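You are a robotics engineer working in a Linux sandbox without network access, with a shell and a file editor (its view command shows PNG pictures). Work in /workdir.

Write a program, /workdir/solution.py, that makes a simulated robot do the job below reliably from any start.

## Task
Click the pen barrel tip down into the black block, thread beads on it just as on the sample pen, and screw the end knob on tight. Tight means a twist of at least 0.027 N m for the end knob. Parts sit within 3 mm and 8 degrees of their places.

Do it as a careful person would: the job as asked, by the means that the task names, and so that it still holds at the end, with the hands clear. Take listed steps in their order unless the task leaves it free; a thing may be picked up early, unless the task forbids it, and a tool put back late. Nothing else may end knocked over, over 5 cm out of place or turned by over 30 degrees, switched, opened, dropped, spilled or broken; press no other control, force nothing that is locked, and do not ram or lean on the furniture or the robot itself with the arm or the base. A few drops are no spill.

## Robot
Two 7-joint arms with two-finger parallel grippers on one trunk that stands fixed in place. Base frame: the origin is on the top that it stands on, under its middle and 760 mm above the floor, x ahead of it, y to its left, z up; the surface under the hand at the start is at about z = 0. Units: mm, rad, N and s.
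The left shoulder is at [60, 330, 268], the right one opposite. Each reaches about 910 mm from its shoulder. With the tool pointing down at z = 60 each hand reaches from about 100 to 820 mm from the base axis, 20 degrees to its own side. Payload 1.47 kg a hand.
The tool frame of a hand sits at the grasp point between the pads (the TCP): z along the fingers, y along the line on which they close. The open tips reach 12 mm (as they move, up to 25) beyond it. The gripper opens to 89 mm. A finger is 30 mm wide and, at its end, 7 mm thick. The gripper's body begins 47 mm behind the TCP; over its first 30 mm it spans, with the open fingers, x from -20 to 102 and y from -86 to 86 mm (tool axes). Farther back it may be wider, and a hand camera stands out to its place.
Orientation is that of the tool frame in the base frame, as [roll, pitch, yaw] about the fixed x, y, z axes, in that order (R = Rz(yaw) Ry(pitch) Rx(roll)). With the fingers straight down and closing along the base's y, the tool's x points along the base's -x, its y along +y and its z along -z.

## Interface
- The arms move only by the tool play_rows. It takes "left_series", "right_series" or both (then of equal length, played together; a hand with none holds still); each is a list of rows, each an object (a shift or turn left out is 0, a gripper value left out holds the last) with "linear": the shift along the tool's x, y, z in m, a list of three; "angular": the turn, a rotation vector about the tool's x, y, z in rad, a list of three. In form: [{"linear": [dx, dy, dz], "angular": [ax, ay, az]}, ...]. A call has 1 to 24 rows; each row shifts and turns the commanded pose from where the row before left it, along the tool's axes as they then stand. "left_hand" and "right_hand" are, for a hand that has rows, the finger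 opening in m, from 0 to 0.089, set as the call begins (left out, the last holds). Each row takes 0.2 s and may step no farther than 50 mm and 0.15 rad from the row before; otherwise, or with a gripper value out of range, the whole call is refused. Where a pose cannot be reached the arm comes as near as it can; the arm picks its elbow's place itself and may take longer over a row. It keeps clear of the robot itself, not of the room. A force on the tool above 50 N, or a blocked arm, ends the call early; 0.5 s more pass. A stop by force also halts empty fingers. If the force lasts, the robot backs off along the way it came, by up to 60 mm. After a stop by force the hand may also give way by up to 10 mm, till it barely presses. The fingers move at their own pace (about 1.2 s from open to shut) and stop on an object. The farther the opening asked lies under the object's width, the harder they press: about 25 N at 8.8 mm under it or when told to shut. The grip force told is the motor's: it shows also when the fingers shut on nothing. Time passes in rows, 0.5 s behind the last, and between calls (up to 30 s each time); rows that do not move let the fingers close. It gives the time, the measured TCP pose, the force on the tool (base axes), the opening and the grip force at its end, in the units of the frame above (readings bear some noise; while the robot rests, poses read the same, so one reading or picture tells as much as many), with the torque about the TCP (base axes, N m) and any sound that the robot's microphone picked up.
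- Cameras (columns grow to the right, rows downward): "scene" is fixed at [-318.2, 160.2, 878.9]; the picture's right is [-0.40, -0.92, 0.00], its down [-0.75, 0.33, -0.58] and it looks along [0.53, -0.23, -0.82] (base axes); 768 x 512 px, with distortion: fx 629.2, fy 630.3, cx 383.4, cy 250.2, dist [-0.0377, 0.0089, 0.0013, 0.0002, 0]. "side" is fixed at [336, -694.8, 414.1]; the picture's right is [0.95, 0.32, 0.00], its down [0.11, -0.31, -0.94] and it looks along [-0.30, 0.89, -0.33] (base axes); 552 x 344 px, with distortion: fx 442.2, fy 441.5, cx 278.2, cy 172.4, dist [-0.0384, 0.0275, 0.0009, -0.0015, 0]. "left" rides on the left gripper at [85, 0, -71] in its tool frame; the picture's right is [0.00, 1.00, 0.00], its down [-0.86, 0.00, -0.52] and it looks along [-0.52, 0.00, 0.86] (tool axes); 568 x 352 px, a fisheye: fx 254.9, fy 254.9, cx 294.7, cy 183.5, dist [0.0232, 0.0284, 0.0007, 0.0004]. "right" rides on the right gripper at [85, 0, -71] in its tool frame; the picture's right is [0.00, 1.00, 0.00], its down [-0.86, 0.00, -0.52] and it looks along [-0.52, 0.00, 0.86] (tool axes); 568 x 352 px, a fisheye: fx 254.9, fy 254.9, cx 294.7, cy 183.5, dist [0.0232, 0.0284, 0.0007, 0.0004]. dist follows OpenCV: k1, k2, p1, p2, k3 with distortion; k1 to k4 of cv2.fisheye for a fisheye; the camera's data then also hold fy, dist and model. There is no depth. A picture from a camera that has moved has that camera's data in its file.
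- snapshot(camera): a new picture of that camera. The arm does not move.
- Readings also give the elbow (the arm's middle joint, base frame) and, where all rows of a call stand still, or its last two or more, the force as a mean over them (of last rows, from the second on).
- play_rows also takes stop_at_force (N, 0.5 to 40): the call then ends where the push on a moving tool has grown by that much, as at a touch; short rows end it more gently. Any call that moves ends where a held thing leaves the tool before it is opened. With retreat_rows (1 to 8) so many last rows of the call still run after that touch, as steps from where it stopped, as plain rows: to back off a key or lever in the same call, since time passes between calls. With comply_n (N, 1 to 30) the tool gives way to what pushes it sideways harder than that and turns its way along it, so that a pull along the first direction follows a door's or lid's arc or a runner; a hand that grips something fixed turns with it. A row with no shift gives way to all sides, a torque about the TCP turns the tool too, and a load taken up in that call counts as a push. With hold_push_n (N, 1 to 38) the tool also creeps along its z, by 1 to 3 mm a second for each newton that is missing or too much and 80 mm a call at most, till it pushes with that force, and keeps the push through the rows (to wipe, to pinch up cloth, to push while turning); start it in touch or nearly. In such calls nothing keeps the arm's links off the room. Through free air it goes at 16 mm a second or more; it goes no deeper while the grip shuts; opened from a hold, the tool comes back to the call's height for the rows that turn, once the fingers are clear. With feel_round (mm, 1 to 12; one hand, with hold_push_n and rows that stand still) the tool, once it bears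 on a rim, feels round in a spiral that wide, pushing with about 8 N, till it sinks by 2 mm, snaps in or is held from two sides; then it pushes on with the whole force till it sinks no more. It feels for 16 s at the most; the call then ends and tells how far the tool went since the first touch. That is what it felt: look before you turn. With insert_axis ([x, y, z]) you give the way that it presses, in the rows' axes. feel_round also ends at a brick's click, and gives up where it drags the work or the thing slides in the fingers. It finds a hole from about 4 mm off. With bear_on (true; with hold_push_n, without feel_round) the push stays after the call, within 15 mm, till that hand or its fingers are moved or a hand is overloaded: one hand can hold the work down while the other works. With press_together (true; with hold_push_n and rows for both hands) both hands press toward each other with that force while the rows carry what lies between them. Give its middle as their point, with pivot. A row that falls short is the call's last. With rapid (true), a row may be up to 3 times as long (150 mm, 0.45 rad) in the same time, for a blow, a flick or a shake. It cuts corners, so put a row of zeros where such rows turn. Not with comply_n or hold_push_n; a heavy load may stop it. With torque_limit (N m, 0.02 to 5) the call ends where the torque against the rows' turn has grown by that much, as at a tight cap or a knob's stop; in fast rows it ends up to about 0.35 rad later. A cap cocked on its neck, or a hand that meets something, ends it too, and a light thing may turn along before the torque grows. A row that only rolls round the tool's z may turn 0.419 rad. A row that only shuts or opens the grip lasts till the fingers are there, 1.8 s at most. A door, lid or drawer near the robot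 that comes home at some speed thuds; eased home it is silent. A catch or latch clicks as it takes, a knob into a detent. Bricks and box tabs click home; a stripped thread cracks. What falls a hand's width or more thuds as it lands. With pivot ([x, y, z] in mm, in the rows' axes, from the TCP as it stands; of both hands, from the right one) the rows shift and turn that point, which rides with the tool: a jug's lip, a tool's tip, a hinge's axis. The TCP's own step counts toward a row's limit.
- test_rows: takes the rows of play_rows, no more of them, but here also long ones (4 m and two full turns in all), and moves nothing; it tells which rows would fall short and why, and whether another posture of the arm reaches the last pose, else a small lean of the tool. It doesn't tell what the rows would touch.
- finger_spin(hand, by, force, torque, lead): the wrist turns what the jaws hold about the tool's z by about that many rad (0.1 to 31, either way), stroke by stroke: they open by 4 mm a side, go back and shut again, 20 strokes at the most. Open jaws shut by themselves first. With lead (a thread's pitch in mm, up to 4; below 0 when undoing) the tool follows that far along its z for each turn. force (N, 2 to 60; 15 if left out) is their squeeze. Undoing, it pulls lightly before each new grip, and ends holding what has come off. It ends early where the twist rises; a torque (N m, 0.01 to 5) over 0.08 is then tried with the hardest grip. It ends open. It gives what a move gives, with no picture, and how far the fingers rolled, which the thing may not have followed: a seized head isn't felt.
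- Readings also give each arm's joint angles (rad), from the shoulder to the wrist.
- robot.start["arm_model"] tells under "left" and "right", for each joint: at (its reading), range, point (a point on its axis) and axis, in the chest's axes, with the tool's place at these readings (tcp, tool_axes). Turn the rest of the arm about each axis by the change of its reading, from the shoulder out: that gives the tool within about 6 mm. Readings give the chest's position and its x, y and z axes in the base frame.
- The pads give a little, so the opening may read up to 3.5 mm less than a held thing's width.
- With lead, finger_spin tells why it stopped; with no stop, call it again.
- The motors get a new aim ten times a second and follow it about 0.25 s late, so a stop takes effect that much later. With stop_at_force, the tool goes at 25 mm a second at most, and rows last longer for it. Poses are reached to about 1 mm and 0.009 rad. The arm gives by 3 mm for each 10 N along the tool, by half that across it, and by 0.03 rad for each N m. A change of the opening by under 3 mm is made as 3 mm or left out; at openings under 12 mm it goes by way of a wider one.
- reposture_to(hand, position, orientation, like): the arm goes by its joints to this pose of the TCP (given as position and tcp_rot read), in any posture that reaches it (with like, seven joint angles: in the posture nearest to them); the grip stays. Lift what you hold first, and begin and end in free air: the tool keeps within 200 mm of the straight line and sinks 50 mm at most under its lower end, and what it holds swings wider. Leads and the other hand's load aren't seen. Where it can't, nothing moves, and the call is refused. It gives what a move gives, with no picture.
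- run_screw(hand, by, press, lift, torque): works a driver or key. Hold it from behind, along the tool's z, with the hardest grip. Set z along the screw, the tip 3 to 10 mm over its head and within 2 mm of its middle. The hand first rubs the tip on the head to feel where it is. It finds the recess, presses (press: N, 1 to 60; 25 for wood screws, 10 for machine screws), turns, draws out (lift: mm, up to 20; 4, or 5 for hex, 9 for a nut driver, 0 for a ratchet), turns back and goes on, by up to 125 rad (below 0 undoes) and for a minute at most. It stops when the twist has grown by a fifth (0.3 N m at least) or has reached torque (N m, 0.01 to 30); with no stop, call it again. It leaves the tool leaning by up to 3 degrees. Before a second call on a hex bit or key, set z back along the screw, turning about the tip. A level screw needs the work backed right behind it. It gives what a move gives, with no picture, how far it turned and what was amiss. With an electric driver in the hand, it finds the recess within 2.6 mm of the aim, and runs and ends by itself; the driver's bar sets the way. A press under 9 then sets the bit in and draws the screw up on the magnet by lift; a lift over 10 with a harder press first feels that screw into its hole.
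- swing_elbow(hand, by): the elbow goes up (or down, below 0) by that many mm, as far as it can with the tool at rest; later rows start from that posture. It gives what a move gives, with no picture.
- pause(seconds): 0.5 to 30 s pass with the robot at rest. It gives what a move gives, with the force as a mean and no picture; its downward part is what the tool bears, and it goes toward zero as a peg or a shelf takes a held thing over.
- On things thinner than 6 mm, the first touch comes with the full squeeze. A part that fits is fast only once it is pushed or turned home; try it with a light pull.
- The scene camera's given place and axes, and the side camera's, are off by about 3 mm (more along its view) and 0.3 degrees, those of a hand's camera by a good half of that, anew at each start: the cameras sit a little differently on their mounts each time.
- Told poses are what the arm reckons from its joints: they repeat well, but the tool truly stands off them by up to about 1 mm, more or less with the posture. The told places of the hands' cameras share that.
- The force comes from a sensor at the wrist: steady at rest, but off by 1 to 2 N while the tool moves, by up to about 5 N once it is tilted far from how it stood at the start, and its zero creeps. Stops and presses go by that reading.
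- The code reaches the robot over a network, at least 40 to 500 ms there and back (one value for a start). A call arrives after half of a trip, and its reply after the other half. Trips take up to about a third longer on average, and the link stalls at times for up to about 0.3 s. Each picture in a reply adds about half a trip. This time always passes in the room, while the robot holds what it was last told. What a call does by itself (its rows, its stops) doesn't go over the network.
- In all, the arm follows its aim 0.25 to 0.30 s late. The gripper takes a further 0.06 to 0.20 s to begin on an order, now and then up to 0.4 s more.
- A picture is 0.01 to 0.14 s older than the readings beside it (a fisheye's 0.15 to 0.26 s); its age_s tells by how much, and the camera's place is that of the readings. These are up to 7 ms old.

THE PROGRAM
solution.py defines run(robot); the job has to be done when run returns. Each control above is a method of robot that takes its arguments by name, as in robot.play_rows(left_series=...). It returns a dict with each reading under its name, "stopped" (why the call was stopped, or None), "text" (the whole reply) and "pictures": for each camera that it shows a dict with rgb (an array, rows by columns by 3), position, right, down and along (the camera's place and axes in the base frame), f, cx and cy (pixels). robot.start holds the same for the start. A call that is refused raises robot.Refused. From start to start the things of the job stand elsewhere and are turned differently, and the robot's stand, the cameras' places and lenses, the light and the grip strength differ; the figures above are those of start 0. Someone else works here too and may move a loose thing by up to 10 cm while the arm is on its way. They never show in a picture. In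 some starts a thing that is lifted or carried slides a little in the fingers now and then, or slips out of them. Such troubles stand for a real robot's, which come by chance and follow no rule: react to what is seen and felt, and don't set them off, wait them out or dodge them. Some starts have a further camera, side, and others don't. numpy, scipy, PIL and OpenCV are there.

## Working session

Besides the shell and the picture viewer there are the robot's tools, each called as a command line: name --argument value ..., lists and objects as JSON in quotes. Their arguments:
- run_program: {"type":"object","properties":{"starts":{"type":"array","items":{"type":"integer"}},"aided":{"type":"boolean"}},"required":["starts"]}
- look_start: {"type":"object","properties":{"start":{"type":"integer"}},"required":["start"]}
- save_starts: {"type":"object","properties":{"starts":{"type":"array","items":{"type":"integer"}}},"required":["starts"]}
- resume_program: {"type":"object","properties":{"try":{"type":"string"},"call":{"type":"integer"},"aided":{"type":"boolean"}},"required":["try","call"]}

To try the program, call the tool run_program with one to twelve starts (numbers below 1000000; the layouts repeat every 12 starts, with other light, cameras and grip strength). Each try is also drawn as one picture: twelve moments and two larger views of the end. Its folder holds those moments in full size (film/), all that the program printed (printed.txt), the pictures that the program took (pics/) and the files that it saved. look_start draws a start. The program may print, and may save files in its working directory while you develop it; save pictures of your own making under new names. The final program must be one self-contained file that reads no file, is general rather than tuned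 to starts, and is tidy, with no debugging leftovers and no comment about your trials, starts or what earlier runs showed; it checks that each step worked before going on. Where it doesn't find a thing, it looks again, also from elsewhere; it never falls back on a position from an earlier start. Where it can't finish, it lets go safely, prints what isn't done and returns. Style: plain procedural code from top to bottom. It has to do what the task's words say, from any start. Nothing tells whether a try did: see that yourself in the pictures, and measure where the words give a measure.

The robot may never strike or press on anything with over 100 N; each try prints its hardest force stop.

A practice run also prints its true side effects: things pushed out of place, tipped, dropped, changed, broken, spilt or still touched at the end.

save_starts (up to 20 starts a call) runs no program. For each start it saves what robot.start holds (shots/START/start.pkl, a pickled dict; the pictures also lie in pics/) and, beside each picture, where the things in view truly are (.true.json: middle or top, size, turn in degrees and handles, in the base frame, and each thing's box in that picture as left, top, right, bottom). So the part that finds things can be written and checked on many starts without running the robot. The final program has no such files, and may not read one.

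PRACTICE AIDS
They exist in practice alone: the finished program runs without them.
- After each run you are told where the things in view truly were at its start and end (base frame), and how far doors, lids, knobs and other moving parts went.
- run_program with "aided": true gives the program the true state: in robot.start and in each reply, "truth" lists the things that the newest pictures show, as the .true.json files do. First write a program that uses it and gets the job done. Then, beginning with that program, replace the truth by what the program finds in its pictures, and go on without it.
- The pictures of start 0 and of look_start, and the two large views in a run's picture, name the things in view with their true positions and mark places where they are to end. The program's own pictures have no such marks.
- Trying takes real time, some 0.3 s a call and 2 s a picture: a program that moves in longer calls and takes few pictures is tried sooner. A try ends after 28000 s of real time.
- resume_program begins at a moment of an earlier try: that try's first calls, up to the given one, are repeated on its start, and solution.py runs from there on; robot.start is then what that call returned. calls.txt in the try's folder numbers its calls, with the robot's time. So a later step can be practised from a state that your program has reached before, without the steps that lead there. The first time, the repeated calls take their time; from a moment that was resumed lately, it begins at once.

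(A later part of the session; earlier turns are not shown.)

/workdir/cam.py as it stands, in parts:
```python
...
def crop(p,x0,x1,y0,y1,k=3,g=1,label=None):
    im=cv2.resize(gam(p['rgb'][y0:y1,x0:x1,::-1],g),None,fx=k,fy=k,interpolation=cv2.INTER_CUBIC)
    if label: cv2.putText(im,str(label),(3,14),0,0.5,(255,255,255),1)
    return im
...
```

run_program --starts '[52000,52001,52002,52003,52004,52005,52006,52007,52008,52009,52010,52011]' --aided false

```text
start 52000: the program ran to its end; ended at 755 s after 452 calls; force stops 0; side effects: none; picture: runs/045_start52000/film.png
truly, at the start (base frame, mm): steel pen block middle [159.0, -9.0, 24.0], turned -110.0 degrees; round bead middle [59.0, 150.0, 12.0], turned -72.0 degrees; spacer bead middle [-9.0, 216.0, 9.0], turned -72.0 degrees; round bead middle [86.0, 203.0, 12.0], turned -72.0 degrees; spacer bead middle [31.0, 96.0, 9.0], turned -72.0 degrees; round bead middle [32.0, 230.0, 12.0], turned -72.0 degrees; spacer bead middle [99.0, 163.0, 9.0], turned -72.0 degrees; round bead middle [5.0, 176.0, 12.0], turned -72.0 degrees; spacer bead middle [72.0, 110.0, 9.0], turned -72.0 degrees; round bead middle [113.0, 124.0, 12.0], turned -72.0 degrees; pen barrel middle [90.0, -124.0, 20.0], turned 148.0 degrees; end knob middle [45.0, 190.0, 13.0], turned -72.0 degrees; sample pen middle [202.0, 140.0, 100.0], turned -90.0 degrees; flamingo pencil pouch flap middle [340.0, 72.0, 13.0], turned to -0.0 degrees (shut 0.0, open 40.0); flamingo pencil pouch zip slider middle [396.0, 169.0, 25.0], slid to 0.0 (shut 0.0, open 209.0); gem painting kit middle [417.0, 11.0, 10.0], turned -90.0 degrees
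truly, at the end (base frame, mm): steel pen block middle [159.0, -9.0, 24.0], turned -110.0 degrees; round bead middle [160.0, -10.0, 103.0], turned -133.0 degrees; spacer bead middle [161.0, -11.0, 161.0], turned -23.0 degrees; round bead middle [160.0, -10.0, 120.0], turned -22.0 degrees; spacer bead middle [160.0, -10.0, 144.0], turned -123.0 degrees; round bead middle [160.0, -10.0, 136.0], turned -68.0 degrees; spacer bead middle [160.0, -11.0, 128.0], turned -150.0 degrees; round bead middle [160.0, -10.0, 152.0], turned -121.0 degrees; spacer bead middle [160.0, -10.0, 112.0], turned -113.0 degrees; round bead middle [161.0, -11.0, 169.0], turned -3.0 degrees; pen barrel middle [159.0, -10.0, 96.0], turned 130.0 degrees; end knob middle [161.0, -11.0, 183.0], turned -28.0 degrees; rubber stamp middle [480.0, 550.0, 39.0], turned -80.0 degrees; ink pad middle [460.0, 680.0, 8.0], turned -90.0 degrees; filled resin mould middle [505.0, -450.0, 7.0], turned -90.0 degrees; badge blank middle [640.0, 590.0, 3.0], turned -90.0 degrees
truly, parts that move: flamingo pencil pouch flap turns from 0 (shut) to 40 (open) degrees: -0 at the start, -0 to -0 on the way, -0 at the end; flamingo pencil pouch zip slider slides from 0 (shut) to 209 (open) mm: 0 at the start, 0 to 0 on the way, 0 at the end; badge press lever turns from -80 (shut) to 6 (open) degrees: -80 at the start, -80 to -80 on the way, -80 at the end; mesh zip pouch zip slider slides from 0 (shut) to 181 (open) mm: 0 at the start, 0 to 0 on the way, 0 at the end; mesh zip pouch flap turns from 0 (shut) to 40 (open) degrees: -0 at the start, -0 to -0 on the way, -0 at the end
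Done: the barrel is seated, 9 beads are threaded and the knob is tight.

start 52001: the program ran to its end; ended at 797 s after 482 calls; force stops 0; side effects: none; picture: runs/045_start52001/film.png
truly, at the start (base frame, mm): steel pen block middle [107.0, -65.0, 24.0], turned -107.0 degrees; round bead middle [6.0, 131.0, 12.0], turned -93.0 degrees; spacer bead middle [-33.0, 217.0, 9.0], turned -93.0 degrees; round bead middle [51.0, 171.0, 12.0], turned -93.0 degrees; spacer bead middle [-39.0, 92.0, 9.0], turned -93.0 degrees; round bead middle [10.0, 215.0, 12.0], turned -93.0 degrees; spacer bead middle [49.0, 129.0, 9.0], turned -93.0 degrees; round bead middle [-35.0, 175.0, 12.0], turned -93.0 degrees; spacer bead middle [4.0, 89.0, 9.0], turned -93.0 degrees; round bead middle [47.0, 87.0, 12.0], turned -93.0 degrees; pen barrel middle [40.0, -167.0, 20.0], turned -164.0 degrees; end knob middle [8.0, 173.0, 13.0], turned -93.0 degrees; beaded pen middle [431.0, 20.0, 13.0], turned -108.0 degrees; blossom lanyard middle [484.0, 65.0, 6.0], turned -90.0 degrees; rainbow slider bag middle [500.0, 0.0, 7.0], turned -90.0 degrees; mesh gift bag middle [449.0, -7.0, 1.0], turned -90.0 degrees
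truly, at the end (base frame, mm): steel pen block middle [107.0, -65.0, 24.0], turned -107.0 degrees; round bead middle [107.0, -64.0, 103.0], turned 147.0 degrees; spacer bead middle [107.0, -65.0, 112.0], turned 40.0 degrees; round bead middle [106.0, -65.0, 120.0], turned -124.0 degrees; spacer bead middle [107.0, -65.0, 144.0], turned -90.0 degrees; round bead middle [107.0, -65.0, 136.0], turned -41.0 degrees; spacer bead middle [107.0, -65.0, 128.0], turned -164.0 degrees; round bead middle [107.0, -65.0, 152.0], turned -133.0 degrees; spacer bead middle [107.0, -65.0, 161.0], turned -150.0 degrees; round bead middle [106.0, -65.0, 169.0], turned -149.0 degrees; pen barrel middle [107.0, -65.0, 96.0], turned -175.0 degrees; end knob middle [106.0, -65.0, 183.0], turned -104.0 degrees; badge press lever middle [772.0, 630.0, 250.0], turned to -80.0 degrees (shut -80.0, open 6.0); rubber stamp middle [430.0, 500.0, 39.0], turned -80.0 degrees; ink pad middle [410.0, 630.0, 8.0], turned -90.0 degrees; filled resin mould middle [455.0, -500.0, 7.0], turned -90.0 degrees
truly, parts that move: badge press lever turns from -80 (shut) to 6 (open) degrees: -80 at the start, -80 to -80 on the way, -80 at the end; flamingo pencil pouch flap turns from 0 (shut) to 40 (open) degrees: -0 at the start, -0 to -0 on the way, -0 at the end; flamingo pencil pouch zip slider slides from 0 (shut) to 209 (open) mm: 0 at the start, 0 to 0 on the way, 0 at the end; stapler arm turns from 0 (shut) to 9 (open) degrees: -0 at the start, -0 to -0 on the way, -0 at the end
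Done: the barrel is seated, 9 beads are threaded and the knob is tight.

start 52002: the program ran to its end; ended at 1225 s after 661 calls; force stops 0; side effects: none; picture: runs/045_start52002/film.png
truly, at the start (base frame, mm): steel pen block middle [108.0, 11.0, 24.0], turned -89.0 degrees; round bead middle [55.0, 155.0, 12.0], turned -101.0 degrees; spacer bead middle [29.0, 245.0, 9.0], turned -101.0 degrees; round bead middle [105.0, 187.0, 12.0], turned -101.0 degrees; spacer bead middle [4.0, 122.0, 9.0], turned -101.0 degrees; round bead middle [71.0, 237.0, 12.0], turned -101.0 degrees; spacer bead middle [97.0, 146.0, 9.0], turned -101.0 degrees; round bead middle [21.0, 204.0, 12.0], turned -101.0 degrees; spacer bead middle [47.0, 113.0, 9.0], turned -101.0 degrees; round bead middle [89.0, 105.0, 12.0], turned -101.0 degrees; pen barrel middle [142.0, -113.0, 20.0], turned 155.0 degrees; end knob middle [63.0, 196.0, 13.0], turned -101.0 degrees; beaded pen middle [481.0, 70.0, 13.0], turned -108.0 degrees; gem painting kit middle [417.0, 11.0, 10.0], turned -90.0 degrees; satin pouch middle [461.0, 30.0, 2.0], turned -90.0 degrees; mesh gift bag middle [499.0, 43.0, 1.0], turned -90.0 degrees
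truly, at the end (base frame, mm): steel pen block middle [108.0, 11.0, 24.0], turned -89.0 degrees; round bead middle [108.0, 12.0, 104.0], turned -59.0 degrees; spacer bead middle [107.0, 11.0, 161.0], turned -156.0 degrees; round bead middle [107.0, 11.0, 120.0], turned 13.0 degrees; spacer bead middle [107.0, 11.0, 144.0], turned 104.0 degrees; round bead middle [108.0, 11.0, 136.0], turned -175.0 degrees; spacer bead middle [107.0, 11.0, 128.0], turned -153.0 degrees; round bead middle [107.0, 11.0, 153.0], turned 92.0 degrees; spacer bead middle [108.0, 11.0, 112.0], turned -132.0 degrees; round bead middle [107.0, 11.0, 169.0], turned -72.0 degrees; pen barrel middle [108.0, 11.0, 96.0], turned 137.0 degrees; end knob middle [108.0, 11.0, 183.0], turned -70.0 degrees; rubber stamp middle [480.0, 550.0, 39.0], turned -80.0 degrees; ink pad middle [460.0, 680.0, 8.0], turned -90.0 degrees; filled resin mould middle [505.0, -450.0, 7.0], turned -90.0 degrees; badge blank middle [640.0, 590.0, 3.0], turned -90.0 degrees
truly, parts that move: flamingo pencil pouch flap turns from 0 (shut) to 40 (open) degrees: -0 at the start, -0 to -0 on the way, -0 at the end; flamingo pencil pouch zip slider slides from 0 (shut) to 209 (open) mm: 0 at the start, 0 to 0 on the way, 0 at the end; badge press lever turns from -80 (shut) to 6 (open) degrees: -80 at the start, -80 to -80 on the way, -80 at the end; mesh zip pouch flap turns from 0 (shut) to 40 (open) degrees: -0 at the start, -0 to -0 on the way, -0 at the end
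Done: the barrel is seated, 9 beads are threaded and the knob is tight.

start 52003: the program ran to its end; ended at 897 s after 458 calls; force stops 0; side effects: none; picture: runs/045_start52003/film.png
truly, at the start (base frame, mm): steel pen block middle [166.0, 9.0, 24.0], turned -105.0 degrees; round bead middle [19.0, 138.0, 12.0], turned -82.0 degrees; spacer bead middle [-35.0, 215.0, 9.0], turned -82.0 degrees; round bead middle [56.0, 185.0, 12.0], turned -82.0 degrees; spacer bead middle [-18.0, 91.0, 9.0], turned -82.0 degrees; round bead middle [7.0, 221.0, 12.0], turned -82.0 degrees; spacer bead middle [61.0, 144.0, 9.0], turned -82.0 degrees; round bead middle [-30.0, 174.0, 12.0], turned -82.0 degrees; spacer bead middle [24.0, 96.0, 9.0], turned -82.0 degrees; round bead middle [67.0, 102.0, 12.0], turned -82.0 degrees; pen barrel middle [43.0, -113.0, 20.0], turned 160.0 degrees; end knob middle [13.0, 180.0, 13.0], turned -82.0 degrees; beaded pen middle [481.0, 70.0, 13.0], turned -108.0 degrees; gem painting kit middle [417.0, 11.0, 10.0], turned -90.0 degrees; satin pouch middle [461.0, 30.0, 2.0], turned -90.0 degrees; mesh gift bag middle [499.0, 43.0, 1.0], turned -90.0 degrees
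truly, at the end (base frame, mm): steel pen block middle [166.0, 9.0, 24.0], turned -105.0 degrees; round bead middle [165.0, 10.0, 103.0], turned -56.0 degrees; spacer bead middle [165.0, 11.0, 112.0], turned -64.0 degrees; round bead middle [166.0, 11.0, 120.0], turned -20.0 degrees; spacer bead middle [165.0, 12.0, 144.0], turned 162.0 degrees; round bead middle [165.0, 11.0, 136.0], turned -20.0 degrees; spacer bead middle [165.0, 11.0, 128.0], turned -113.0 degrees; round bead middle [165.0, 12.0, 152.0], turned -108.0 degrees; spacer bead middle [165.0, 12.0, 161.0], turned -110.0 degrees; round bead middle [165.0, 12.0, 169.0], turned -110.0 degrees; pen barrel middle [165.0, 10.0, 96.0], turned 136.0 degrees; end knob middle [165.0, 12.0, 183.0], turned -102.0 degrees; rubber stamp middle [480.0, 550.0, 39.0], turned -80.0 degrees; ink pad middle [460.0, 680.0, 8.0], turned -90.0 degrees; filled resin mould middle [505.0, -450.0, 7.0], turned -90.0 degrees; postal scale middle [310.0, -510.0, 9.0], turned -90.0 degrees
truly, parts that move: flamingo pencil pouch flap turns from 0 (shut) to 40 (open) degrees: -0 at the start, -0 to -0 on the way, -0 at the end; flamingo pencil pouch zip slider slides from 0 (shut) to 209 (open) mm: 0 at the start, 0 to 0 on the way, 0 at the end; badge press lever turns from -80 (shut) to 6 (open) degrees: -80 at the start, -80 to -80 on the way, -80 at the end; mesh zip pouch zip slider slides from 0 (shut) to 181 (open) mm: 0 at the start, 0 to 0 on the way, 0 at the end; mesh zip pouch flap turns from 0 (shut) to 40 (open) degrees: -0 at the start, -0 to -0 on the way, -0 at the end
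Done: the barrel is seated, 9 beads are threaded and the knob is tight.

start 52004: the program ran to its end; ended at 836 s after 454 calls; force stops 0; side effects: none; picture: runs/045_start52004/film.png
truly, at the start (base frame, mm): steel pen block middle [139.0, 5.0, 24.0], turned -119.0 degrees; round bead middle [34.0, 138.0, 12.0], turned -86.0 degrees; spacer bead middle [-15.0, 218.0, 9.0], turned -86.0 degrees; round bead middle [74.0, 183.0, 12.0], turned -86.0 degrees; spacer bead middle [-5.0, 93.0, 9.0], turned -86.0 degrees; round bead middle [28.0, 222.0, 12.0], turned -86.0 degrees; spacer bead middle [77.0, 141.0, 9.0], turned -86.0 degrees; round bead middle [-12.0, 177.0, 12.0], turned -86.0 degrees; spacer bead middle [37.0, 96.0, 9.0], turned -86.0 degrees; round bead middle [80.0, 100.0, 12.0], turned -86.0 degrees; pen barrel middle [40.0, -93.0, 20.0], turned -176.0 degrees; end knob middle [31.0, 180.0, 13.0], turned -86.0 degrees; sample pen middle [202.0, 140.0, 100.0], turned -90.0 degrees; flamingo pencil pouch flap middle [340.0, 72.0, 13.0], turned to -0.0 degrees (shut 0.0, open 40.0); gem painting kit middle [417.0, 11.0, 10.0], turned -90.0 degrees; beaded pen middle [481.0, 70.0, 13.0], turned -108.0 degrees
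truly, at the end (base frame, mm): steel pen block middle [139.0, 5.0, 24.0], turned -119.0 degrees; round bead middle [140.0, 6.0, 103.0], turned -154.0 degrees; spacer bead middle [140.0, 6.0, 112.0], turned 51.0 degrees; round bead middle [140.0, 6.0, 120.0], turned -27.0 degrees; spacer bead middle [140.0, 6.0, 144.0], turned -121.0 degrees; round bead middle [141.0, 6.0, 136.0], turned 64.0 degrees; spacer bead middle [140.0, 6.0, 128.0], turned -108.0 degrees; round bead middle [141.0, 6.0, 152.0], turned -115.0 degrees; spacer bead middle [141.0, 6.0, 161.0], turned -114.0 degrees; round bead middle [141.0, 6.0, 169.0], turned 139.0 degrees; pen barrel middle [140.0, 6.0, 96.0], turned -180.0 degrees; end knob middle [141.0, 6.0, 183.0], turned -104.0 degrees; rubber stamp middle [480.0, 550.0, 39.0], turned -80.0 degrees; ink pad middle [460.0, 680.0, 8.0], turned -90.0 degrees; filled resin mould middle [505.0, -450.0, 7.0], turned -90.0 degrees; postal scale middle [310.0, -510.0, 9.0], turned -90.0 degrees
truly, parts that move: flamingo pencil pouch flap turns from 0 (shut) to 40 (open) degrees: -0 at the start, -0 to -0 on the way, -0 at the end; flamingo pencil pouch zip slider slides from 0 (shut) to 209 (open) mm: 0 at the start, 0 to 0 on the way, 0 at the end; badge press lever turns from -80 (shut) to 6 (open) degrees: -80 at the start, -80 to -80 on the way, -80 at the end
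Done: the barrel is seated, 9 beads are threaded and the knob is tight.

start 52005: the program ran to its end; ended at 775 s after 464 calls; force stops 0; side effects: none; picture: runs/045_start52005/film.png
truly, at the start (base frame, mm): steel pen block middle [168.0, -3.0, 24.0], turned -99.0 degrees; round bead middle [61.0, 136.0, 12.0], turned -76.0 degrees; spacer bead middle [-1.0, 207.0, 9.0], turned -76.0 degrees; round bead middle [92.0, 187.0, 12.0], turned -76.0 degrees; spacer bead middle [29.0, 85.0, 9.0], turned -76.0 degrees; round bead middle [40.0, 218.0, 12.0], turned -76.0 degrees; spacer bead middle [103.0, 147.0, 9.0], turned -76.0 degrees; round bead middle [9.0, 167.0, 12.0], turned -76.0 degrees; spacer bead middle [71.0, 96.0, 9.0], turned -76.0 degrees; round bead middle [113.0, 106.0, 12.0], turned -76.0 degrees; pen barrel middle [129.0, -106.0, 20.0], turned 177.0 degrees; end knob middle [51.0, 177.0, 13.0], turned -76.0 degrees; sample pen middle [202.0, 140.0, 100.0], turned -90.0 degrees; gem painting kit middle [417.0, 11.0, 10.0], turned -90.0 degrees; flamingo pencil pouch flap middle [340.0, 72.0, 13.0], turned to -0.0 degrees (shut 0.0, open 40.0); beaded pen middle [481.0, 70.0, 13.0], turned -108.0 degrees
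truly, at the end (base frame, mm): steel pen block middle [168.0, -3.0, 24.0], turned -99.0 degrees; round bead middle [168.0, -3.0, 103.0], turned -49.0 degrees; spacer bead middle [168.0, -4.0, 112.0], turned -96.0 degrees; round bead middle [168.0, -4.0, 120.0], turned -29.0 degrees; spacer bead middle [169.0, -4.0, 144.0], turned -168.0 degrees; round bead middle [169.0, -4.0, 136.0], turned 54.0 degrees; spacer bead middle [168.0, -4.0, 128.0], turned -96.0 degrees; round bead middle [169.0, -3.0, 152.0], turned -124.0 degrees; spacer bead middle [169.0, -4.0, 161.0], turned -23.0 degrees; round bead middle [169.0, -3.0, 169.0], turned -67.0 degrees; pen barrel middle [168.0, -4.0, 96.0], turned 140.0 degrees; end knob middle [169.0, -4.0, 183.0], turned -78.0 degrees; rubber stamp middle [480.0, 550.0, 39.0], turned -80.0 degrees; ink pad middle [460.0, 680.0, 8.0], turned -90.0 degrees; filled resin mould middle [505.0, -450.0, 7.0], turned -90.0 degrees; badge blank middle [640.0, 590.0, 3.0], turned -90.0 degrees
truly, parts that move: flamingo pencil pouch flap turns from 0 (shut) to 40 (open) degrees: -0 at the start, -0 to -0 on the way, -0 at the end; flamingo pencil pouch zip slider slides from 0 (shut) to 209 (open) mm: 0 at the start, 0 to 0 on the way, 0 at the end; badge press lever turns from -80 (shut) to 6 (open) degrees: -80 at the start, -80 to -80 on the way, -80 at the end; mesh zip pouch flap turns from 0 (shut) to 40 (open) degrees: -0 at the start, -0 to -0 on the way, -0 at the end
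Done: the barrel is seated, 9 beads are threaded and the knob is tight.

start 52006: the program ran to its end; ended at 819 s after 452 calls; force stops 0; side effects: none; picture: runs/045_start52006/film.png
truly, at the start (base frame, mm): steel pen block middle [143.0, -21.0, 24.0], turned -102.0 degrees; round bead middle [36.0, 138.0, 12.0], turned -78.0 degrees; spacer bead middle [-23.0, 212.0, 9.0], turned -78.0 degrees; round bead middle [70.0, 188.0, 12.0], turned -78.0 degrees; spacer bead middle [3.0, 88.0, 9.0], turned -78.0 degrees; round bead middle [19.0, 220.0, 12.0], turned -78.0 degrees; spacer bead middle [79.0, 147.0, 9.0], turned -78.0 degrees; round bead middle [-14.0, 171.0, 12.0], turned -78.0 degrees; spacer bead middle [45.0, 97.0, 9.0], turned -78.0 degrees; round bead middle [87.0, 106.0, 12.0], turned -78.0 degrees; pen barrel middle [111.0, -119.0, 20.0], turned -162.0 degrees; end knob middle [28.0, 179.0, 13.0], turned -78.0 degrees; rubber stamp middle [480.0, 550.0, 39.0], turned -80.0 degrees; beaded pen middle [481.0, 70.0, 13.0], turned -108.0 degrees; gem painting kit middle [417.0, 11.0, 10.0], turned -90.0 degrees; satin pouch middle [461.0, 30.0, 2.0], turned -90.0 degrees
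truly, at the end (base frame, mm): steel pen block middle [143.0, -21.0, 24.0], turned -102.0 degrees; round bead middle [143.0, -22.0, 103.0], turned -53.0 degrees; spacer bead middle [143.0, -22.0, 112.0], turned 135.0 degrees; round bead middle [144.0, -22.0, 120.0], turned -39.0 degrees; spacer bead middle [144.0, -22.0, 144.0], turned -78.0 degrees; round bead middle [143.0, -22.0, 136.0], turned 73.0 degrees; spacer bead middle [143.0, -22.0, 128.0], turned -106.0 degrees; round bead middle [144.0, -22.0, 152.0], turned -118.0 degrees; spacer bead middle [143.0, -23.0, 161.0], turned -117.0 degrees; round bead middle [144.0, -23.0, 169.0], turned -36.0 degrees; pen barrel middle [143.0, -22.0, 96.0], turned 136.0 degrees; end knob middle [143.0, -22.0, 183.0], turned -95.0 degrees; rubber stamp middle [480.0, 550.0, 39.0], turned -80.0 degrees; ink pad middle [460.0, 680.0, 8.0], turned -90.0 degrees; filled resin mould middle [505.0, -450.0, 7.0], turned -90.0 degrees; postal scale middle [310.0, -510.0, 9.0], turned -90.0 degrees
truly, parts that move: flamingo pencil pouch flap turns from 0 (shut) to 40 (open) degrees: -0 at the start, -0 to -0 on the way, -0 at the end; flamingo pencil pouch zip slider slides from 0 (shut) to 209 (open) mm: 0 at the start, 0 to 0 on the way, 0 at the end; badge press lever turns from -80 (shut) to 6 (open) degrees: -80 at the start, -80 to -80 on the way, -80 at the end; mesh zip pouch zip slider slides from 0 (shut) to 181 (open) mm: 0 at the start, 0 to 0 on the way, 0 at the end; mesh zip pouch flap turns from 0 (shut) to 40 (open) degrees: -0 at the start, -0 to -0 on the way, -0 at the end; stapler arm turns from 0 (shut) to 9 (open) degrees: -0 at the start, -0 to -0 on the way, -0 at the end
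Done: the barrel is seated, 9 beads are threaded and the knob is tight.

start 52007: the program ran to its end; ended at 755 s after 450 calls; force stops 0; side effects: none; picture: runs/045_start52007/film.png
truly, at the start (base frame, mm): steel pen block middle [163.0, 11.0, 24.0], turned -101.0 degrees; round bead middle [35.0, 149.0, 12.0], turned -83.0 degrees; spacer bead middle [-18.0, 227.0, 9.0], turned -83.0 degrees; round bead middle [73.0, 196.0, 12.0], turned -83.0 degrees; spacer bead middle [-3.0, 102.0, 9.0], turned -83.0 degrees; round bead middle [25.0, 232.0, 12.0], turned -83.0 degrees; spacer bead middle [78.0, 154.0, 9.0], turned -83.0 degrees; round bead middle [-13.0, 186.0, 12.0], turned -83.0 degrees; spacer bead middle [40.0, 107.0, 9.0], turned -83.0 degrees; round bead middle [83.0, 112.0, 12.0], turned -83.0 degrees; pen barrel middle [54.0, -120.0, 20.0], turned -174.0 degrees; end knob middle [30.0, 191.0, 13.0], turned -83.0 degrees; rubber stamp middle [480.0, 550.0, 39.0], turned -80.0 degrees; sample pen middle [202.0, 140.0, 100.0], turned -90.0 degrees; small eraser middle [421.0, 289.0, 5.0], turned -17.0 degrees; flamingo pencil pouch flap middle [340.0, 72.0, 13.0], turned to -0.0 degrees (shut 0.0, open 40.0)
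truly, at the end (base frame, mm): steel pen block middle [163.0, 11.0, 24.0], turned -101.0 degrees; round bead middle [163.0, 11.0, 103.0], turned -59.0 degrees; spacer bead middle [163.0, 10.0, 112.0], turned 66.0 degrees; round bead middle [163.0, 10.0, 120.0], turned -24.0 degrees; spacer bead middle [163.0, 10.0, 144.0], turned -122.0 degrees; round bead middle [163.0, 11.0, 136.0], turned -64.0 degrees; spacer bead middle [163.0, 10.0, 128.0], turned -118.0 degrees; round bead middle [163.0, 10.0, 152.0], turned -122.0 degrees; spacer bead middle [163.0, 10.0, 161.0], turned -113.0 degrees; round bead middle [163.0, 9.0, 169.0], turned -129.0 degrees; pen barrel middle [163.0, 11.0, 96.0], turned 138.0 degrees; end knob middle [163.0, 10.0, 183.0], turned -36.0 degrees; rubber stamp middle [480.0, 550.0, 39.0], turned -80.0 degrees; ink pad middle [460.0, 680.0, 8.0], turned -90.0 degrees; filled resin mould middle [505.0, -450.0, 7.0], turned -90.0 degrees; postal scale middle [310.0, -510.0, 9.0], turned -90.0 degrees
truly, parts that move: flamingo pencil pouch flap turns from 0 (shut) to 40 (open) degrees: -0 at the start, -0 to -0 on the way, -0 at the end; flamingo pencil pouch zip slider slides from 0 (shut) to 209 (open) mm: 0 at the start, 0 to 0 on the way, 0 at the end; badge press lever turns from -80 (shut) to 6 (open) degrees: -80 at the start, -80 to -80 on the way, -80 at the end; mesh zip pouch flap turns from 0 (shut) to 40 (open) degrees: -0 at the start, -0 to -0 on the way, -0 at the end; stapler arm turns from 0 (shut) to 9 (open) degrees: -0 at the start, -0 to -0 on the way, -0 at the end
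Done: the barrel is seated, 9 beads are threaded and the knob is tight.

start 52008: the program ran to its end; ended at 1098 s after 579 calls; force stops 0; side effects: none; picture: runs/045_start52008/film.png
truly, at the start (base frame, mm): steel pen block middle [164.0, 2.0, 24.0], turned -104.0 degrees; round bead middle [79.0, 159.0, 12.0], turned -94.0 degrees; spacer bead middle [42.0, 246.0, 9.0], turned -94.0 degrees; round bead middle [125.0, 198.0, 12.0], turned -94.0 degrees; spacer bead middle [33.0, 121.0, 9.0], turned -94.0 degrees; round bead middle [85.0, 243.0, 12.0], turned -94.0 degrees; spacer bead middle [122.0, 156.0, 9.0], turned -94.0 degrees; round bead middle [39.0, 204.0, 12.0], turned -94.0 degrees; spacer bead middle [76.0, 117.0, 9.0], turned -94.0 degrees; round bead middle [118.0, 114.0, 12.0], turned -94.0 degrees; pen barrel middle [93.0, -114.0, 20.0], turned -144.0 degrees; end knob middle [82.0, 201.0, 13.0], turned -94.0 degrees; sample pen middle [202.0, 140.0, 100.0], turned -90.0 degrees; flamingo pencil pouch flap middle [340.0, 72.0, 13.0], turned to -0.0 degrees (shut 0.0, open 40.0); flamingo pencil pouch zip slider middle [396.0, 169.0, 25.0], slid to 0.0 (shut 0.0, open 209.0); flamingo pencil pouch middle [335.0, 69.0, 10.0], turned -90.0 degrees
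truly, at the end (base frame, mm): steel pen block middle [164.0, 2.0, 24.0], turned -104.0 degrees; round bead middle [163.0, 3.0, 103.0], turned -32.0 degrees; spacer bead middle [163.0, 4.0, 161.0], turned -165.0 degrees; round bead middle [164.0, 3.0, 120.0], turned 31.0 degrees; spacer bead middle [164.0, 3.0, 128.0], turned -152.0 degrees; round bead middle [164.0, 4.0, 136.0], turned -120.0 degrees; spacer bead middle [164.0, 3.0, 144.0], turned -112.0 degrees; round bead middle [163.0, 3.0, 152.0], turned 33.0 degrees; spacer bead middle [164.0, 3.0, 112.0], turned -49.0 degrees; round bead middle [163.0, 4.0, 169.0], turned -75.0 degrees; pen barrel middle [164.0, 3.0, 96.0], turned 129.0 degrees; end knob middle [164.0, 3.0, 183.0], turned -55.0 degrees; rubber stamp middle [480.0, 550.0, 39.0], turned -80.0 degrees; ink pad middle [460.0, 680.0, 8.0], turned -90.0 degrees; filled resin mould middle [505.0, -450.0, 7.0], turned -90.0 degrees; badge blank middle [640.0, 590.0, 3.0], turned -90.0 degrees
truly, parts that move: flamingo pencil pouch flap turns from 0 (shut) to 40 (open) degrees: -0 at the start, -0 to -0 on the way, -0 at the end; flamingo pencil pouch zip slider slides from 0 (shut) to 209 (open) mm: 0 at the start, 0 to 0 on the way, 0 at the end; badge press lever turns from -80 (shut) to 6 (open) degrees: -80 at the start, -80 to -80 on the way, -80 at the end; mesh zip pouch zip slider slides from 0 (shut) to 181 (open) mm: 0 at the start, 0 to 0 on the way, 0 at the end; mesh zip pouch flap turns from 0 (shut) to 40 (open) degrees: -0 at the start, -0 to -0 on the way, -0 at the end
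Done: the barrel is seated, 9 beads are threaded and the knob is tight.

start 52009: the program ran to its end; ended at 973 s after 534 calls; force stops 0; side effects: none; picture: runs/045_start52009/film.png
truly, at the start (base frame, mm): steel pen block middle [103.0, 18.0, 24.0], turned -94.0 degrees; round bead middle [85.0, 149.0, 12.0], turned -87.0 degrees; spacer bead middle [39.0, 231.0, 9.0], turned -87.0 degrees; round bead middle [126.0, 193.0, 12.0], turned -87.0 degrees; spacer bead middle [44.0, 105.0, 9.0], turned -87.0 degrees; round bead middle [81.0, 233.0, 12.0], turned -87.0 degrees; spacer bead middle [128.0, 151.0, 9.0], turned -87.0 degrees; round bead middle [40.0, 189.0, 12.0], turned -87.0 degrees; spacer bead middle [87.0, 107.0, 9.0], turned -87.0 degrees; round bead middle [130.0, 109.0, 12.0], turned -87.0 degrees; pen barrel middle [90.0, -115.0, 20.0], turned 179.0 degrees; end knob middle [83.0, 191.0, 13.0], turned -87.0 degrees; beaded pen middle [481.0, 70.0, 13.0], turned -108.0 degrees; flamingo pencil pouch zip slider middle [396.0, 169.0, 25.0], slid to 0.0 (shut 0.0, open 209.0); wrapped leopard purse middle [402.0, 138.0, 12.0], turned -90.0 degrees; satin pouch middle [461.0, 30.0, 2.0], turned -90.0 degrees
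truly, at the end (base frame, mm): steel pen block middle [103.0, 17.0, 24.0], turned -93.0 degrees; round bead middle [102.0, 18.0, 103.0], turned -40.0 degrees; spacer bead middle [100.0, 19.0, 161.0], turned 47.0 degrees; round bead middle [101.0, 18.0, 120.0], turned -97.0 degrees; spacer bead middle [101.0, 18.0, 128.0], turned -85.0 degrees; round bead middle [101.0, 19.0, 136.0], turned -157.0 degrees; spacer bead middle [101.0, 19.0, 144.0], turned -103.0 degrees; round bead middle [101.0, 19.0, 152.0], turned -43.0 degrees; spacer bead middle [101.0, 18.0, 112.0], turned -178.0 degrees; round bead middle [100.0, 19.0, 169.0], turned -59.0 degrees; pen barrel middle [102.0, 18.0, 96.0], turned 147.0 degrees; end knob middle [101.0, 18.0, 183.0], turned 49.0 degrees; rubber stamp middle [480.0, 550.0, 39.0], turned -80.0 degrees; ink pad middle [460.0, 680.0, 8.0], turned -90.0 degrees; filled resin mould middle [505.0, -450.0, 7.0], turned -90.0 degrees; badge blank middle [640.0, 590.0, 3.0], turned -90.0 degrees
truly, parts that move: flamingo pencil pouch zip slider slides from 0 (shut) to 209 (open) mm: 0 at the start, 0 to 0 on the way, 0 at the end; flamingo pencil pouch flap turns from 0 (shut) to 40 (open) degrees: -0 at the start, -0 to -0 on the way, -0 at the end; badge press lever turns from -80 (shut) to 6 (open) degrees: -80 at the start, -80 to -80 on the way, -80 at the end; mesh zip pouch flap turns from 0 (shut) to 40 (open) degrees: -0 at the start, -0 to -0 on the way, -0 at the end
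Done: the barrel is seated, 9 beads are threaded and the knob is tight.

start 52010: the program ran to its end; ended at 901 s after 535 calls; force stops 0; side effects: none; picture: runs/045_start52010/film.png
truly, at the start (base frame, mm): steel pen block middle [90.0, -77.0, 24.0], turned -90.0 degrees; round bead middle [22.0, 130.0, 12.0], turned -95.0 degrees; spacer bead middle [-13.0, 218.0, 9.0], turned -95.0 degrees; round bead middle [69.0, 168.0, 12.0], turned -95.0 degrees; spacer bead middle [-24.0, 92.0, 9.0], turned -95.0 degrees; round bead middle [30.0, 214.0, 12.0], turned -95.0 degrees; spacer bead middle [65.0, 126.0, 9.0], turned -95.0 degrees; round bead middle [-17.0, 176.0, 12.0], turned -95.0 degrees; spacer bead middle [19.0, 88.0, 9.0], turned -95.0 degrees; round bead middle [61.0, 84.0, 12.0], turned -95.0 degrees; pen barrel middle [79.0, -187.0, 20.0], turned -160.0 degrees; end knob middle [26.0, 172.0, 13.0], turned -95.0 degrees; beaded pen middle [431.0, 20.0, 13.0], turned -108.0 degrees; blossom lanyard middle [484.0, 65.0, 6.0], turned -90.0 degrees; rainbow slider bag middle [500.0, 0.0, 7.0], turned -90.0 degrees; mesh gift bag middle [449.0, -7.0, 1.0], turned -90.0 degrees
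truly, at the end (base frame, mm): steel pen block middle [90.0, -78.0, 24.0], turned -90.0 degrees; round bead middle [90.0, -79.0, 103.0], turned -119.0 degrees; spacer bead middle [91.0, -78.0, 112.0], turned 162.0 degrees; round bead middle [91.0, -78.0, 120.0], turned -123.0 degrees; spacer bead middle [92.0, -79.0, 144.0], turned 63.0 degrees; round bead middle [91.0, -79.0, 136.0], turned -30.0 degrees; spacer bead middle [92.0, -78.0, 128.0], turned -177.0 degrees; round bead middle [92.0, -79.0, 152.0], turned -127.0 degrees; spacer bead middle [92.0, -79.0, 161.0], turned -146.0 degrees; round bead middle [92.0, -79.0, 169.0], turned -130.0 degrees; pen barrel middle [91.0, -78.0, 96.0], turned 145.0 degrees; end knob middle [91.0, -79.0, 183.0], turned -100.0 degrees; rubber stamp middle [430.0, 500.0, 39.0], turned -80.0 degrees; ink pad middle [410.0, 630.0, 8.0], turned -90.0 degrees; filled resin mould middle [455.0, -500.0, 7.0], turned -90.0 degrees; badge blank middle [590.0, 540.0, 3.0], turned -90.0 degrees
truly, parts that move: badge press lever turns from -80 (shut) to 6 (open) degrees: -80 at the start, -80 to -80 on the way, -80 at the end; flamingo pencil pouch flap turns from 0 (shut) to 40 (open) degrees: -0 at the start, -0 to -0 on the way, -0 at the end; flamingo pencil pouch zip slider slides from 0 (shut) to 209 (open) mm: 0 at the start, 0 to 0 on the way, 0 at the end; badge press die slide slides from 0 (shut) to 85 (open) mm: 85 at the start, 85 to 85 on the way, 85 at the end
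Done: the barrel is seated, 9 beads are threaded and the knob is tight.

start 52011: the program ran to its end; ended at 1137 s after 588 calls; force stops 0; side effects: none; picture: runs/045_start52011/film.png
truly, at the start (base frame, mm): steel pen block middle [103.0, -61.0, 24.0], turned -74.0 degrees; round bead middle [19.0, 135.0, 12.0], turned -91.0 degrees; spacer bead middle [-23.0, 219.0, 9.0], turned -91.0 degrees; round bead middle [63.0, 176.0, 12.0], turned -91.0 degrees; spacer bead middle [-25.0, 93.0, 9.0], turned -91.0 degrees; round bead middle [20.0, 219.0, 12.0], turned -91.0 degrees; spacer bead middle [62.0, 134.0, 9.0], turned -91.0 degrees; round bead middle [-23.0, 177.0, 12.0], turned -91.0 degrees; spacer bead middle [18.0, 93.0, 9.0], turned -91.0 degrees; round bead middle [61.0, 92.0, 12.0], turned -91.0 degrees; pen barrel middle [-39.0, -155.0, 20.0], turned 147.0 degrees; end knob middle [20.0, 177.0, 13.0], turned -91.0 degrees; rubber stamp middle [430.0, 500.0, 39.0], turned -80.0 degrees; flamingo pencil pouch zip slider middle [346.0, 119.0, 25.0], slid to 0.0 (shut 0.0, open 209.0); sample pen middle [152.0, 90.0, 100.0], turned -90.0 degrees; wrapped leopard purse middle [352.0, 88.0, 12.0], turned -90.0 degrees
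truly, at the end (base frame, mm): steel pen block middle [103.0, -61.0, 24.0], turned -74.0 degrees; round bead middle [103.0, -61.0, 103.0], turned -73.0 degrees; spacer bead middle [103.0, -60.0, 112.0], turned 167.0 degrees; round bead middle [102.0, -61.0, 120.0], turned -118.0 degrees; spacer bead middle [102.0, -61.0, 144.0], turned 149.0 degrees; round bead middle [102.0, -61.0, 136.0], turned -26.0 degrees; spacer bead middle [102.0, -61.0, 128.0], turned -103.0 degrees; round bead middle [102.0, -61.0, 152.0], turned -123.0 degrees; spacer bead middle [102.0, -61.0, 161.0], turned 79.0 degrees; round bead middle [102.0, -61.0, 169.0], turned -124.0 degrees; pen barrel middle [102.0, -61.0, 96.0], turned 162.0 degrees; end knob middle [102.0, -60.0, 183.0], turned -94.0 degrees; badge press lever middle [772.0, 630.0, 250.0], turned to -80.0 degrees (shut -80.0, open 6.0); rubber stamp middle [430.0, 500.0, 39.0], turned -80.0 degrees; ink pad middle [410.0, 630.0, 8.0], turned -90.0 degrees; filled resin mould middle [455.0, -500.0, 7.0], turned -90.0 degrees
truly, parts that move: flamingo pencil pouch zip slider slides from 0 (shut) to 209 (open) mm: 0 at the start, 0 to 0 on the way, 0 at the end; badge press lever turns from -80 (shut) to 6 (open) degrees: -80 at the start, -80 to -80 on the way, -80 at the end; flamingo pencil pouch flap turns from 0 (shut) to 40 (open) degrees: -0 at the start, -0 to -0 on the way, -0 at the end; stapler arm turns from 0 (shut) to 9 (open) degrees: -0 at the start, -0 to -0 on the way, -0 at the end
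Done: the barrel is seated, 9 beads are threaded and the knob is tight.
```

```bash
cd /workdir && md5sum solution.py v/solution_045.py && ls runs | grep 045 && ls runs/045_start52011 && cat runs/045_start52011/printed.txt && wc -l runs/045_start520*/calls.txt
```

```text
e3a026621605fd88519c3a91fd87bc95  solution.py
e3a026621605fd88519c3a91fd87bc95  v/solution_045.py
045_start52000
045_start52001
045_start52002
045_start52003
045_start52004
045_start52005
045_start52006
045_start52007
045_start52008
045_start52009
045_start52010
045_start52011
calls.txt
film
film.png
pics
printed.txt
solution.py
Done: the barrel is seated, 9 beads are threaded and the knob is tight.
   450 runs/045_start52000/calls.txt
   481 runs/045_start52001/calls.txt
   655 runs/045_start52002/calls.txt
   456 runs/045_start52003/calls.txt
   452 runs/045_start52004/calls.txt
   463 runs/045_start52005/calls.txt
   451 runs/045_start52006/calls.txt
   449 runs/045_start52007/calls.txt
   578 runs/045_start52008/calls.txt
   532 runs/045_start52009/calls.txt
   534 runs/045_start52010/calls.txt
   586 runs/045_start52011/calls.txt
  6087 total
```

View /workdir/runs/045_start52011/film.png

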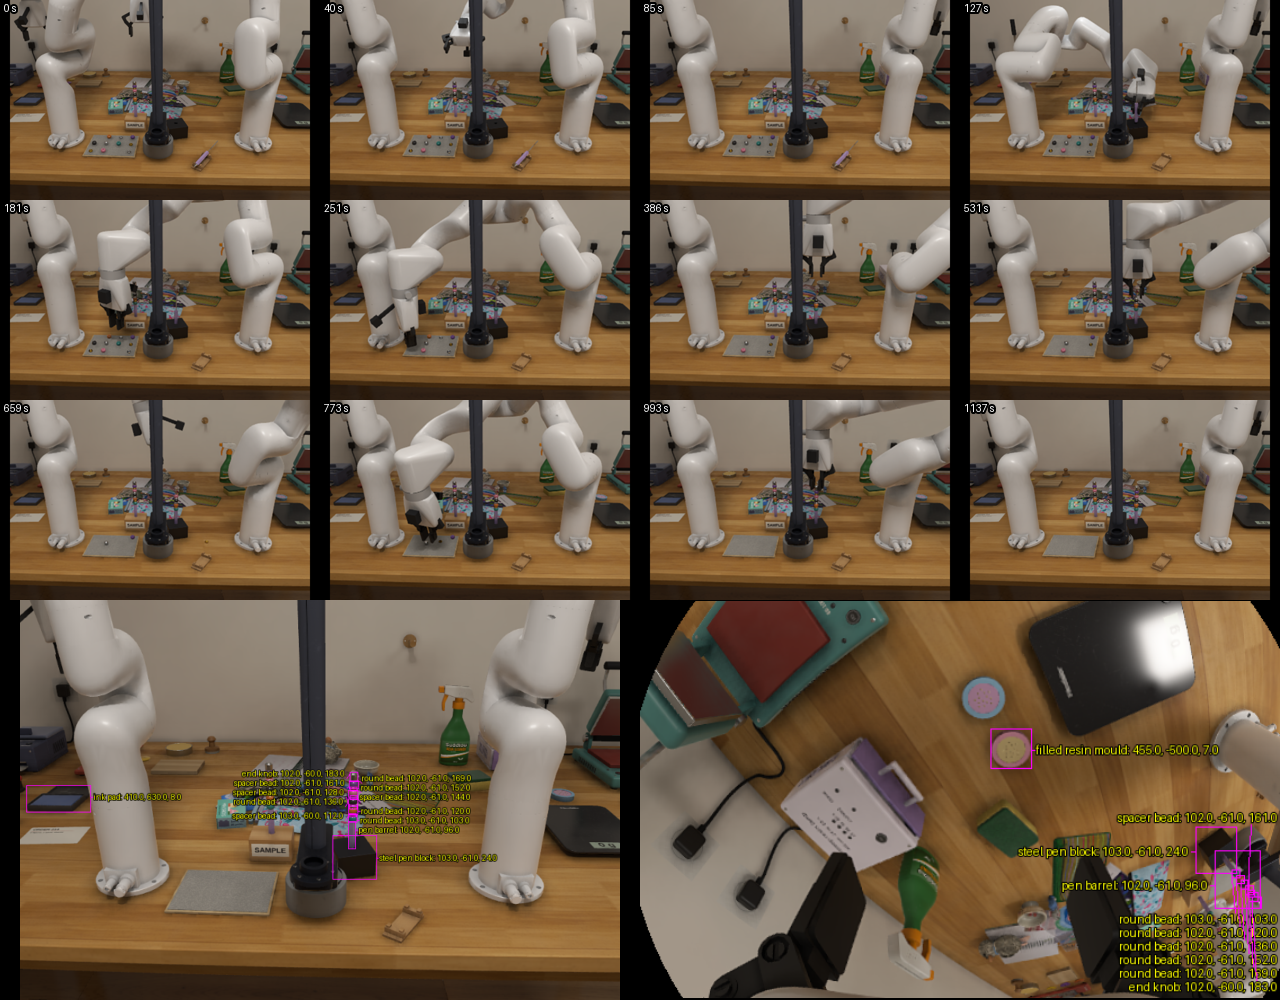

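```bash
cd /workdir && ls runs/045_start52011/film && head -5 runs/045_start52011/calls.txt | cut -c1-300 && grep -n -i -E "stop|left the|thud|slip" runs/045_start520*/calls.txt | cut -c1-220 | head -40; ls runs/045_start52011/pics | wc -l; ls runs/045_start52011/pics | head
```

```text
00_0s.png
01_40s.png
02_85s.png
03_127s.png
04_181s.png
05_251s.png
06_386s.png
07_531s.png
08_659s.png
09_773s.png
10_993s.png
11_1137s.png
1 1.6 s reposture_to
2 3.2 s reposture_to
3 4.7 s reposture_to
4 5.8 s play_rows
5 8.3 s reposture_to
140
000_left.json
000_left.png
000_right.json
000_right.png
000_scene.json
000_scene.png
000_side.json
000_side.png
010_right.json
010_right.png
```

```bash
cd /workdir && awk '{print}' runs/045_start52011/calls.txt | cut -c1-170 | sed -n '300,470p'
```

```text
300 490.9 s play_rows
301 494.3 s reposture_to
302 494.7 s test_rows
303 496.8 s play_rows
304 499.6 s play_rows
305 501.0 s pause
306 501.4 s snapshot
307 503.2 s play_rows
308 504.4 s play_rows
309 506.7 s play_rows
310 508.4 s play_rows
311 509.6 s play_rows
312 511.9 s play_rows
313 513.7 s reposture_to
314 515.1 s reposture_to
315 517.0 s reposture_to
316 518.7 s reposture_to
317 519.9 s play_rows
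318 521.0 s play_rows
319 522.4 s pause
320 522.8 s snapshot
321 524.2 s play_rows
322 526.9 s play_rows
323 529.0 s play_rows
324 530.5 s play_rows
325 531.9 s play_rows
326 533.3 s pause
327 533.6 s snapshot
328 535.0 s play_rows
329 538.2 s reposture_to
330 538.6 s test_rows
331 540.5 s play_rows
332 544.0 s play_rows
333 545.5 s pause
334 545.8 s snapshot
335 547.8 s play_rows
336 548.9 s play_rows
337 551.3 s play_rows
338 552.8 s play_rows
339 554.0 s play_rows
340 556.2 s play_rows
341 558.3 s reposture_to
342 559.4 s play_rows
343 560.6 s play_rows
344 562.0 s pause
345 562.4 s snapshot
346 563.7 s play_rows
347 566.4 s play_rows
348 568.5 s play_rows
349 570.1 s play_rows
350 571.4 s play_rows
351 572.8 s pause
352 573.2 s snapshot
353 574.5 s play_rows
354 578.2 s reposture_to
355 578.6 s test_rows
356 580.5 s play_rows
357 583.2 s play_rows
358 584.6 s pause
359 585.0 s snapshot
360 587.0 s play_rows
361 588.2 s play_rows
362 590.4 s play_rows
363 592.1 s play_rows
364 593.4 s play_rows
365 595.6 s play_rows
366 597.3 s reposture_to
367 598.5 s play_rows
368 599.6 s play_rows
369 601.0 s pause
370 601.4 s snapshot
371 602.7 s play_rows
372 604.6 s play_rows
373 605.7 s play_rows
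374 607.5 s reposture_to
375 608.8 s reposture_to
376 610.0 s play_rows
377 611.1 s play_rows
378 612.6 s play_rows
379 614.0 s reposture_to
380 615.2 s play_rows
381 616.3 s play_rows
382 620.1 s play_rows
383 621.4 s play_rows
384 622.9 s play_rows
385 625.7 s reposture_to
386 628.2 s play_rows
387 629.6 s pause
388 630.0 s snapshot
389 632.6 s play_rows
390 635.4 s reposture_to
391 637.0 s play_rows
392 638.4 s pause
393 638.8 s snapshot
394 640.5 s play_rows
395 642.8 s reposture_to
396 645.2 s reposture_to
397 647.4 s reposture_to
398 649.0 s play_rows
399 650.4 s pause
400 650.8 s snapshot
401 652.5 s play_rows
402 659.3 s reposture_to
403 661.0 s play_rows
404 662.4 s pause
405 662.8 s snapshot
406 664.7 s play_rows
407 666.6 s reposture_to
408 667.7 s play_rows
409 669.1 s pause
410 669.5 s snapshot
411 671.0 s play_rows
412 673.1 s reposture_to
413 674.4 s play_rows
414 675.8 s pause
415 676.2 s snapshot
416 677.7 s play_rows
417 693.3 s reposture_to
418 695.4 s play_rows
419 696.8 s pause
420 697.2 s snapshot
421 699.5 s play_rows
422 706.8 s play_rows
423 708.6 s reposture_to
424 709.0 s test_rows
425 710.9 s play_rows
426 713.6 s play_rows
427 715.0 s pause
428 715.4 s snapshot
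429 717.7 s play_rows
430 718.9 s play_rows
431 721.0 s play_rows
432 722.5 s play_rows
433 723.6 s play_rows
434 725.8 s play_rows
435 728.5 s reposture_to
436 728.9 s test_rows
437 731.0 s play_rows
438 732.8 s play_rows
439 733.9 s play_rows
440 735.9 s play_rows
441 737.4 s play_rows
442 738.5 s play_rows
443 740.8 s play_rows
444 741.9 s play_rows
445 744.0 s reposture_to
446 745.8 s play_rows
447 747.2 s pause
448 747.6 s snapshot
449 749.5 s play_rows
450 751.2 s reposture_to
451 752.7 s play_rows
452 754.1 s pause
453 754.5 s snapshot
454 756.2 s play_rows
455 758.4 s reposture_to
456 759.9 s play_rows
457 761.3 s pause
458 761.7 s snapshot
459 763.4 s play_rows
460 771.2 s reposture_to
461 773.5 s play_rows
462 774.9 s pause
463 775.2 s snapshot
464 777.6 s play_rows
465 779.5 s reposture_to
466 781.4 s play_rows
467 782.8 s pause
468 783.2 s snapshot
469 785.3 s play_rows
470 787.6 s reposture_to
```

```bash
cd /workdir && python3 - <<'E'
from PIL import Image, ImageDraw
import glob
fs=sorted(glob.glob('runs/045_start52011/film/*.png'))[7:12]
ims=[Image.open(f).convert('RGB') for f in fs]
print(ims[0].size)
W,H=ims[0].size
box=(int(W*.22),int(H*.45),int(W*.78),int(H*.92))
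cr=[i.crop(box).resize(((box[2]-box[0])*3//2,(box[3]-box[1])*3//2),Image.LANCZOS) for i in ims]
w,h=cr[0].size
o=Image.new('RGB',(w*2,h*3))
for k,(c,f) in enumerate(zip(cr,fs)):
    ImageDraw.Draw(c).text((4,4),f.split('/')[-1],fill='yellow')
    o.paste(c,((k%2)*w,(k//2)*h))
o.save('/tmp/chk_52011.png'); print(o.size)
fs=[f for f in sorted(glob.glob('runs/045_start52011/pics/*.png')) if 355<=int(f.split('/')[-1][:3])<=560]
print(len(fs))
o=Image.new('RGB',(284*6,176*((len(fs)+5)//6)))
for k,f in enumerate(fs):
    c=Image.open(f).convert('RGB').resize((284,176),Image.LANCZOS)
    ImageDraw.Draw(c).text((4,4),f.split('/')[-1],fill='yellow')
    o.paste(c,((k%6)*284,(k//6)*176))
o.save('/tmp/chk_52011b.png'); print(o.size)
E
```

```text
(640, 400)
(1076, 846)
24
(1704, 704)
```

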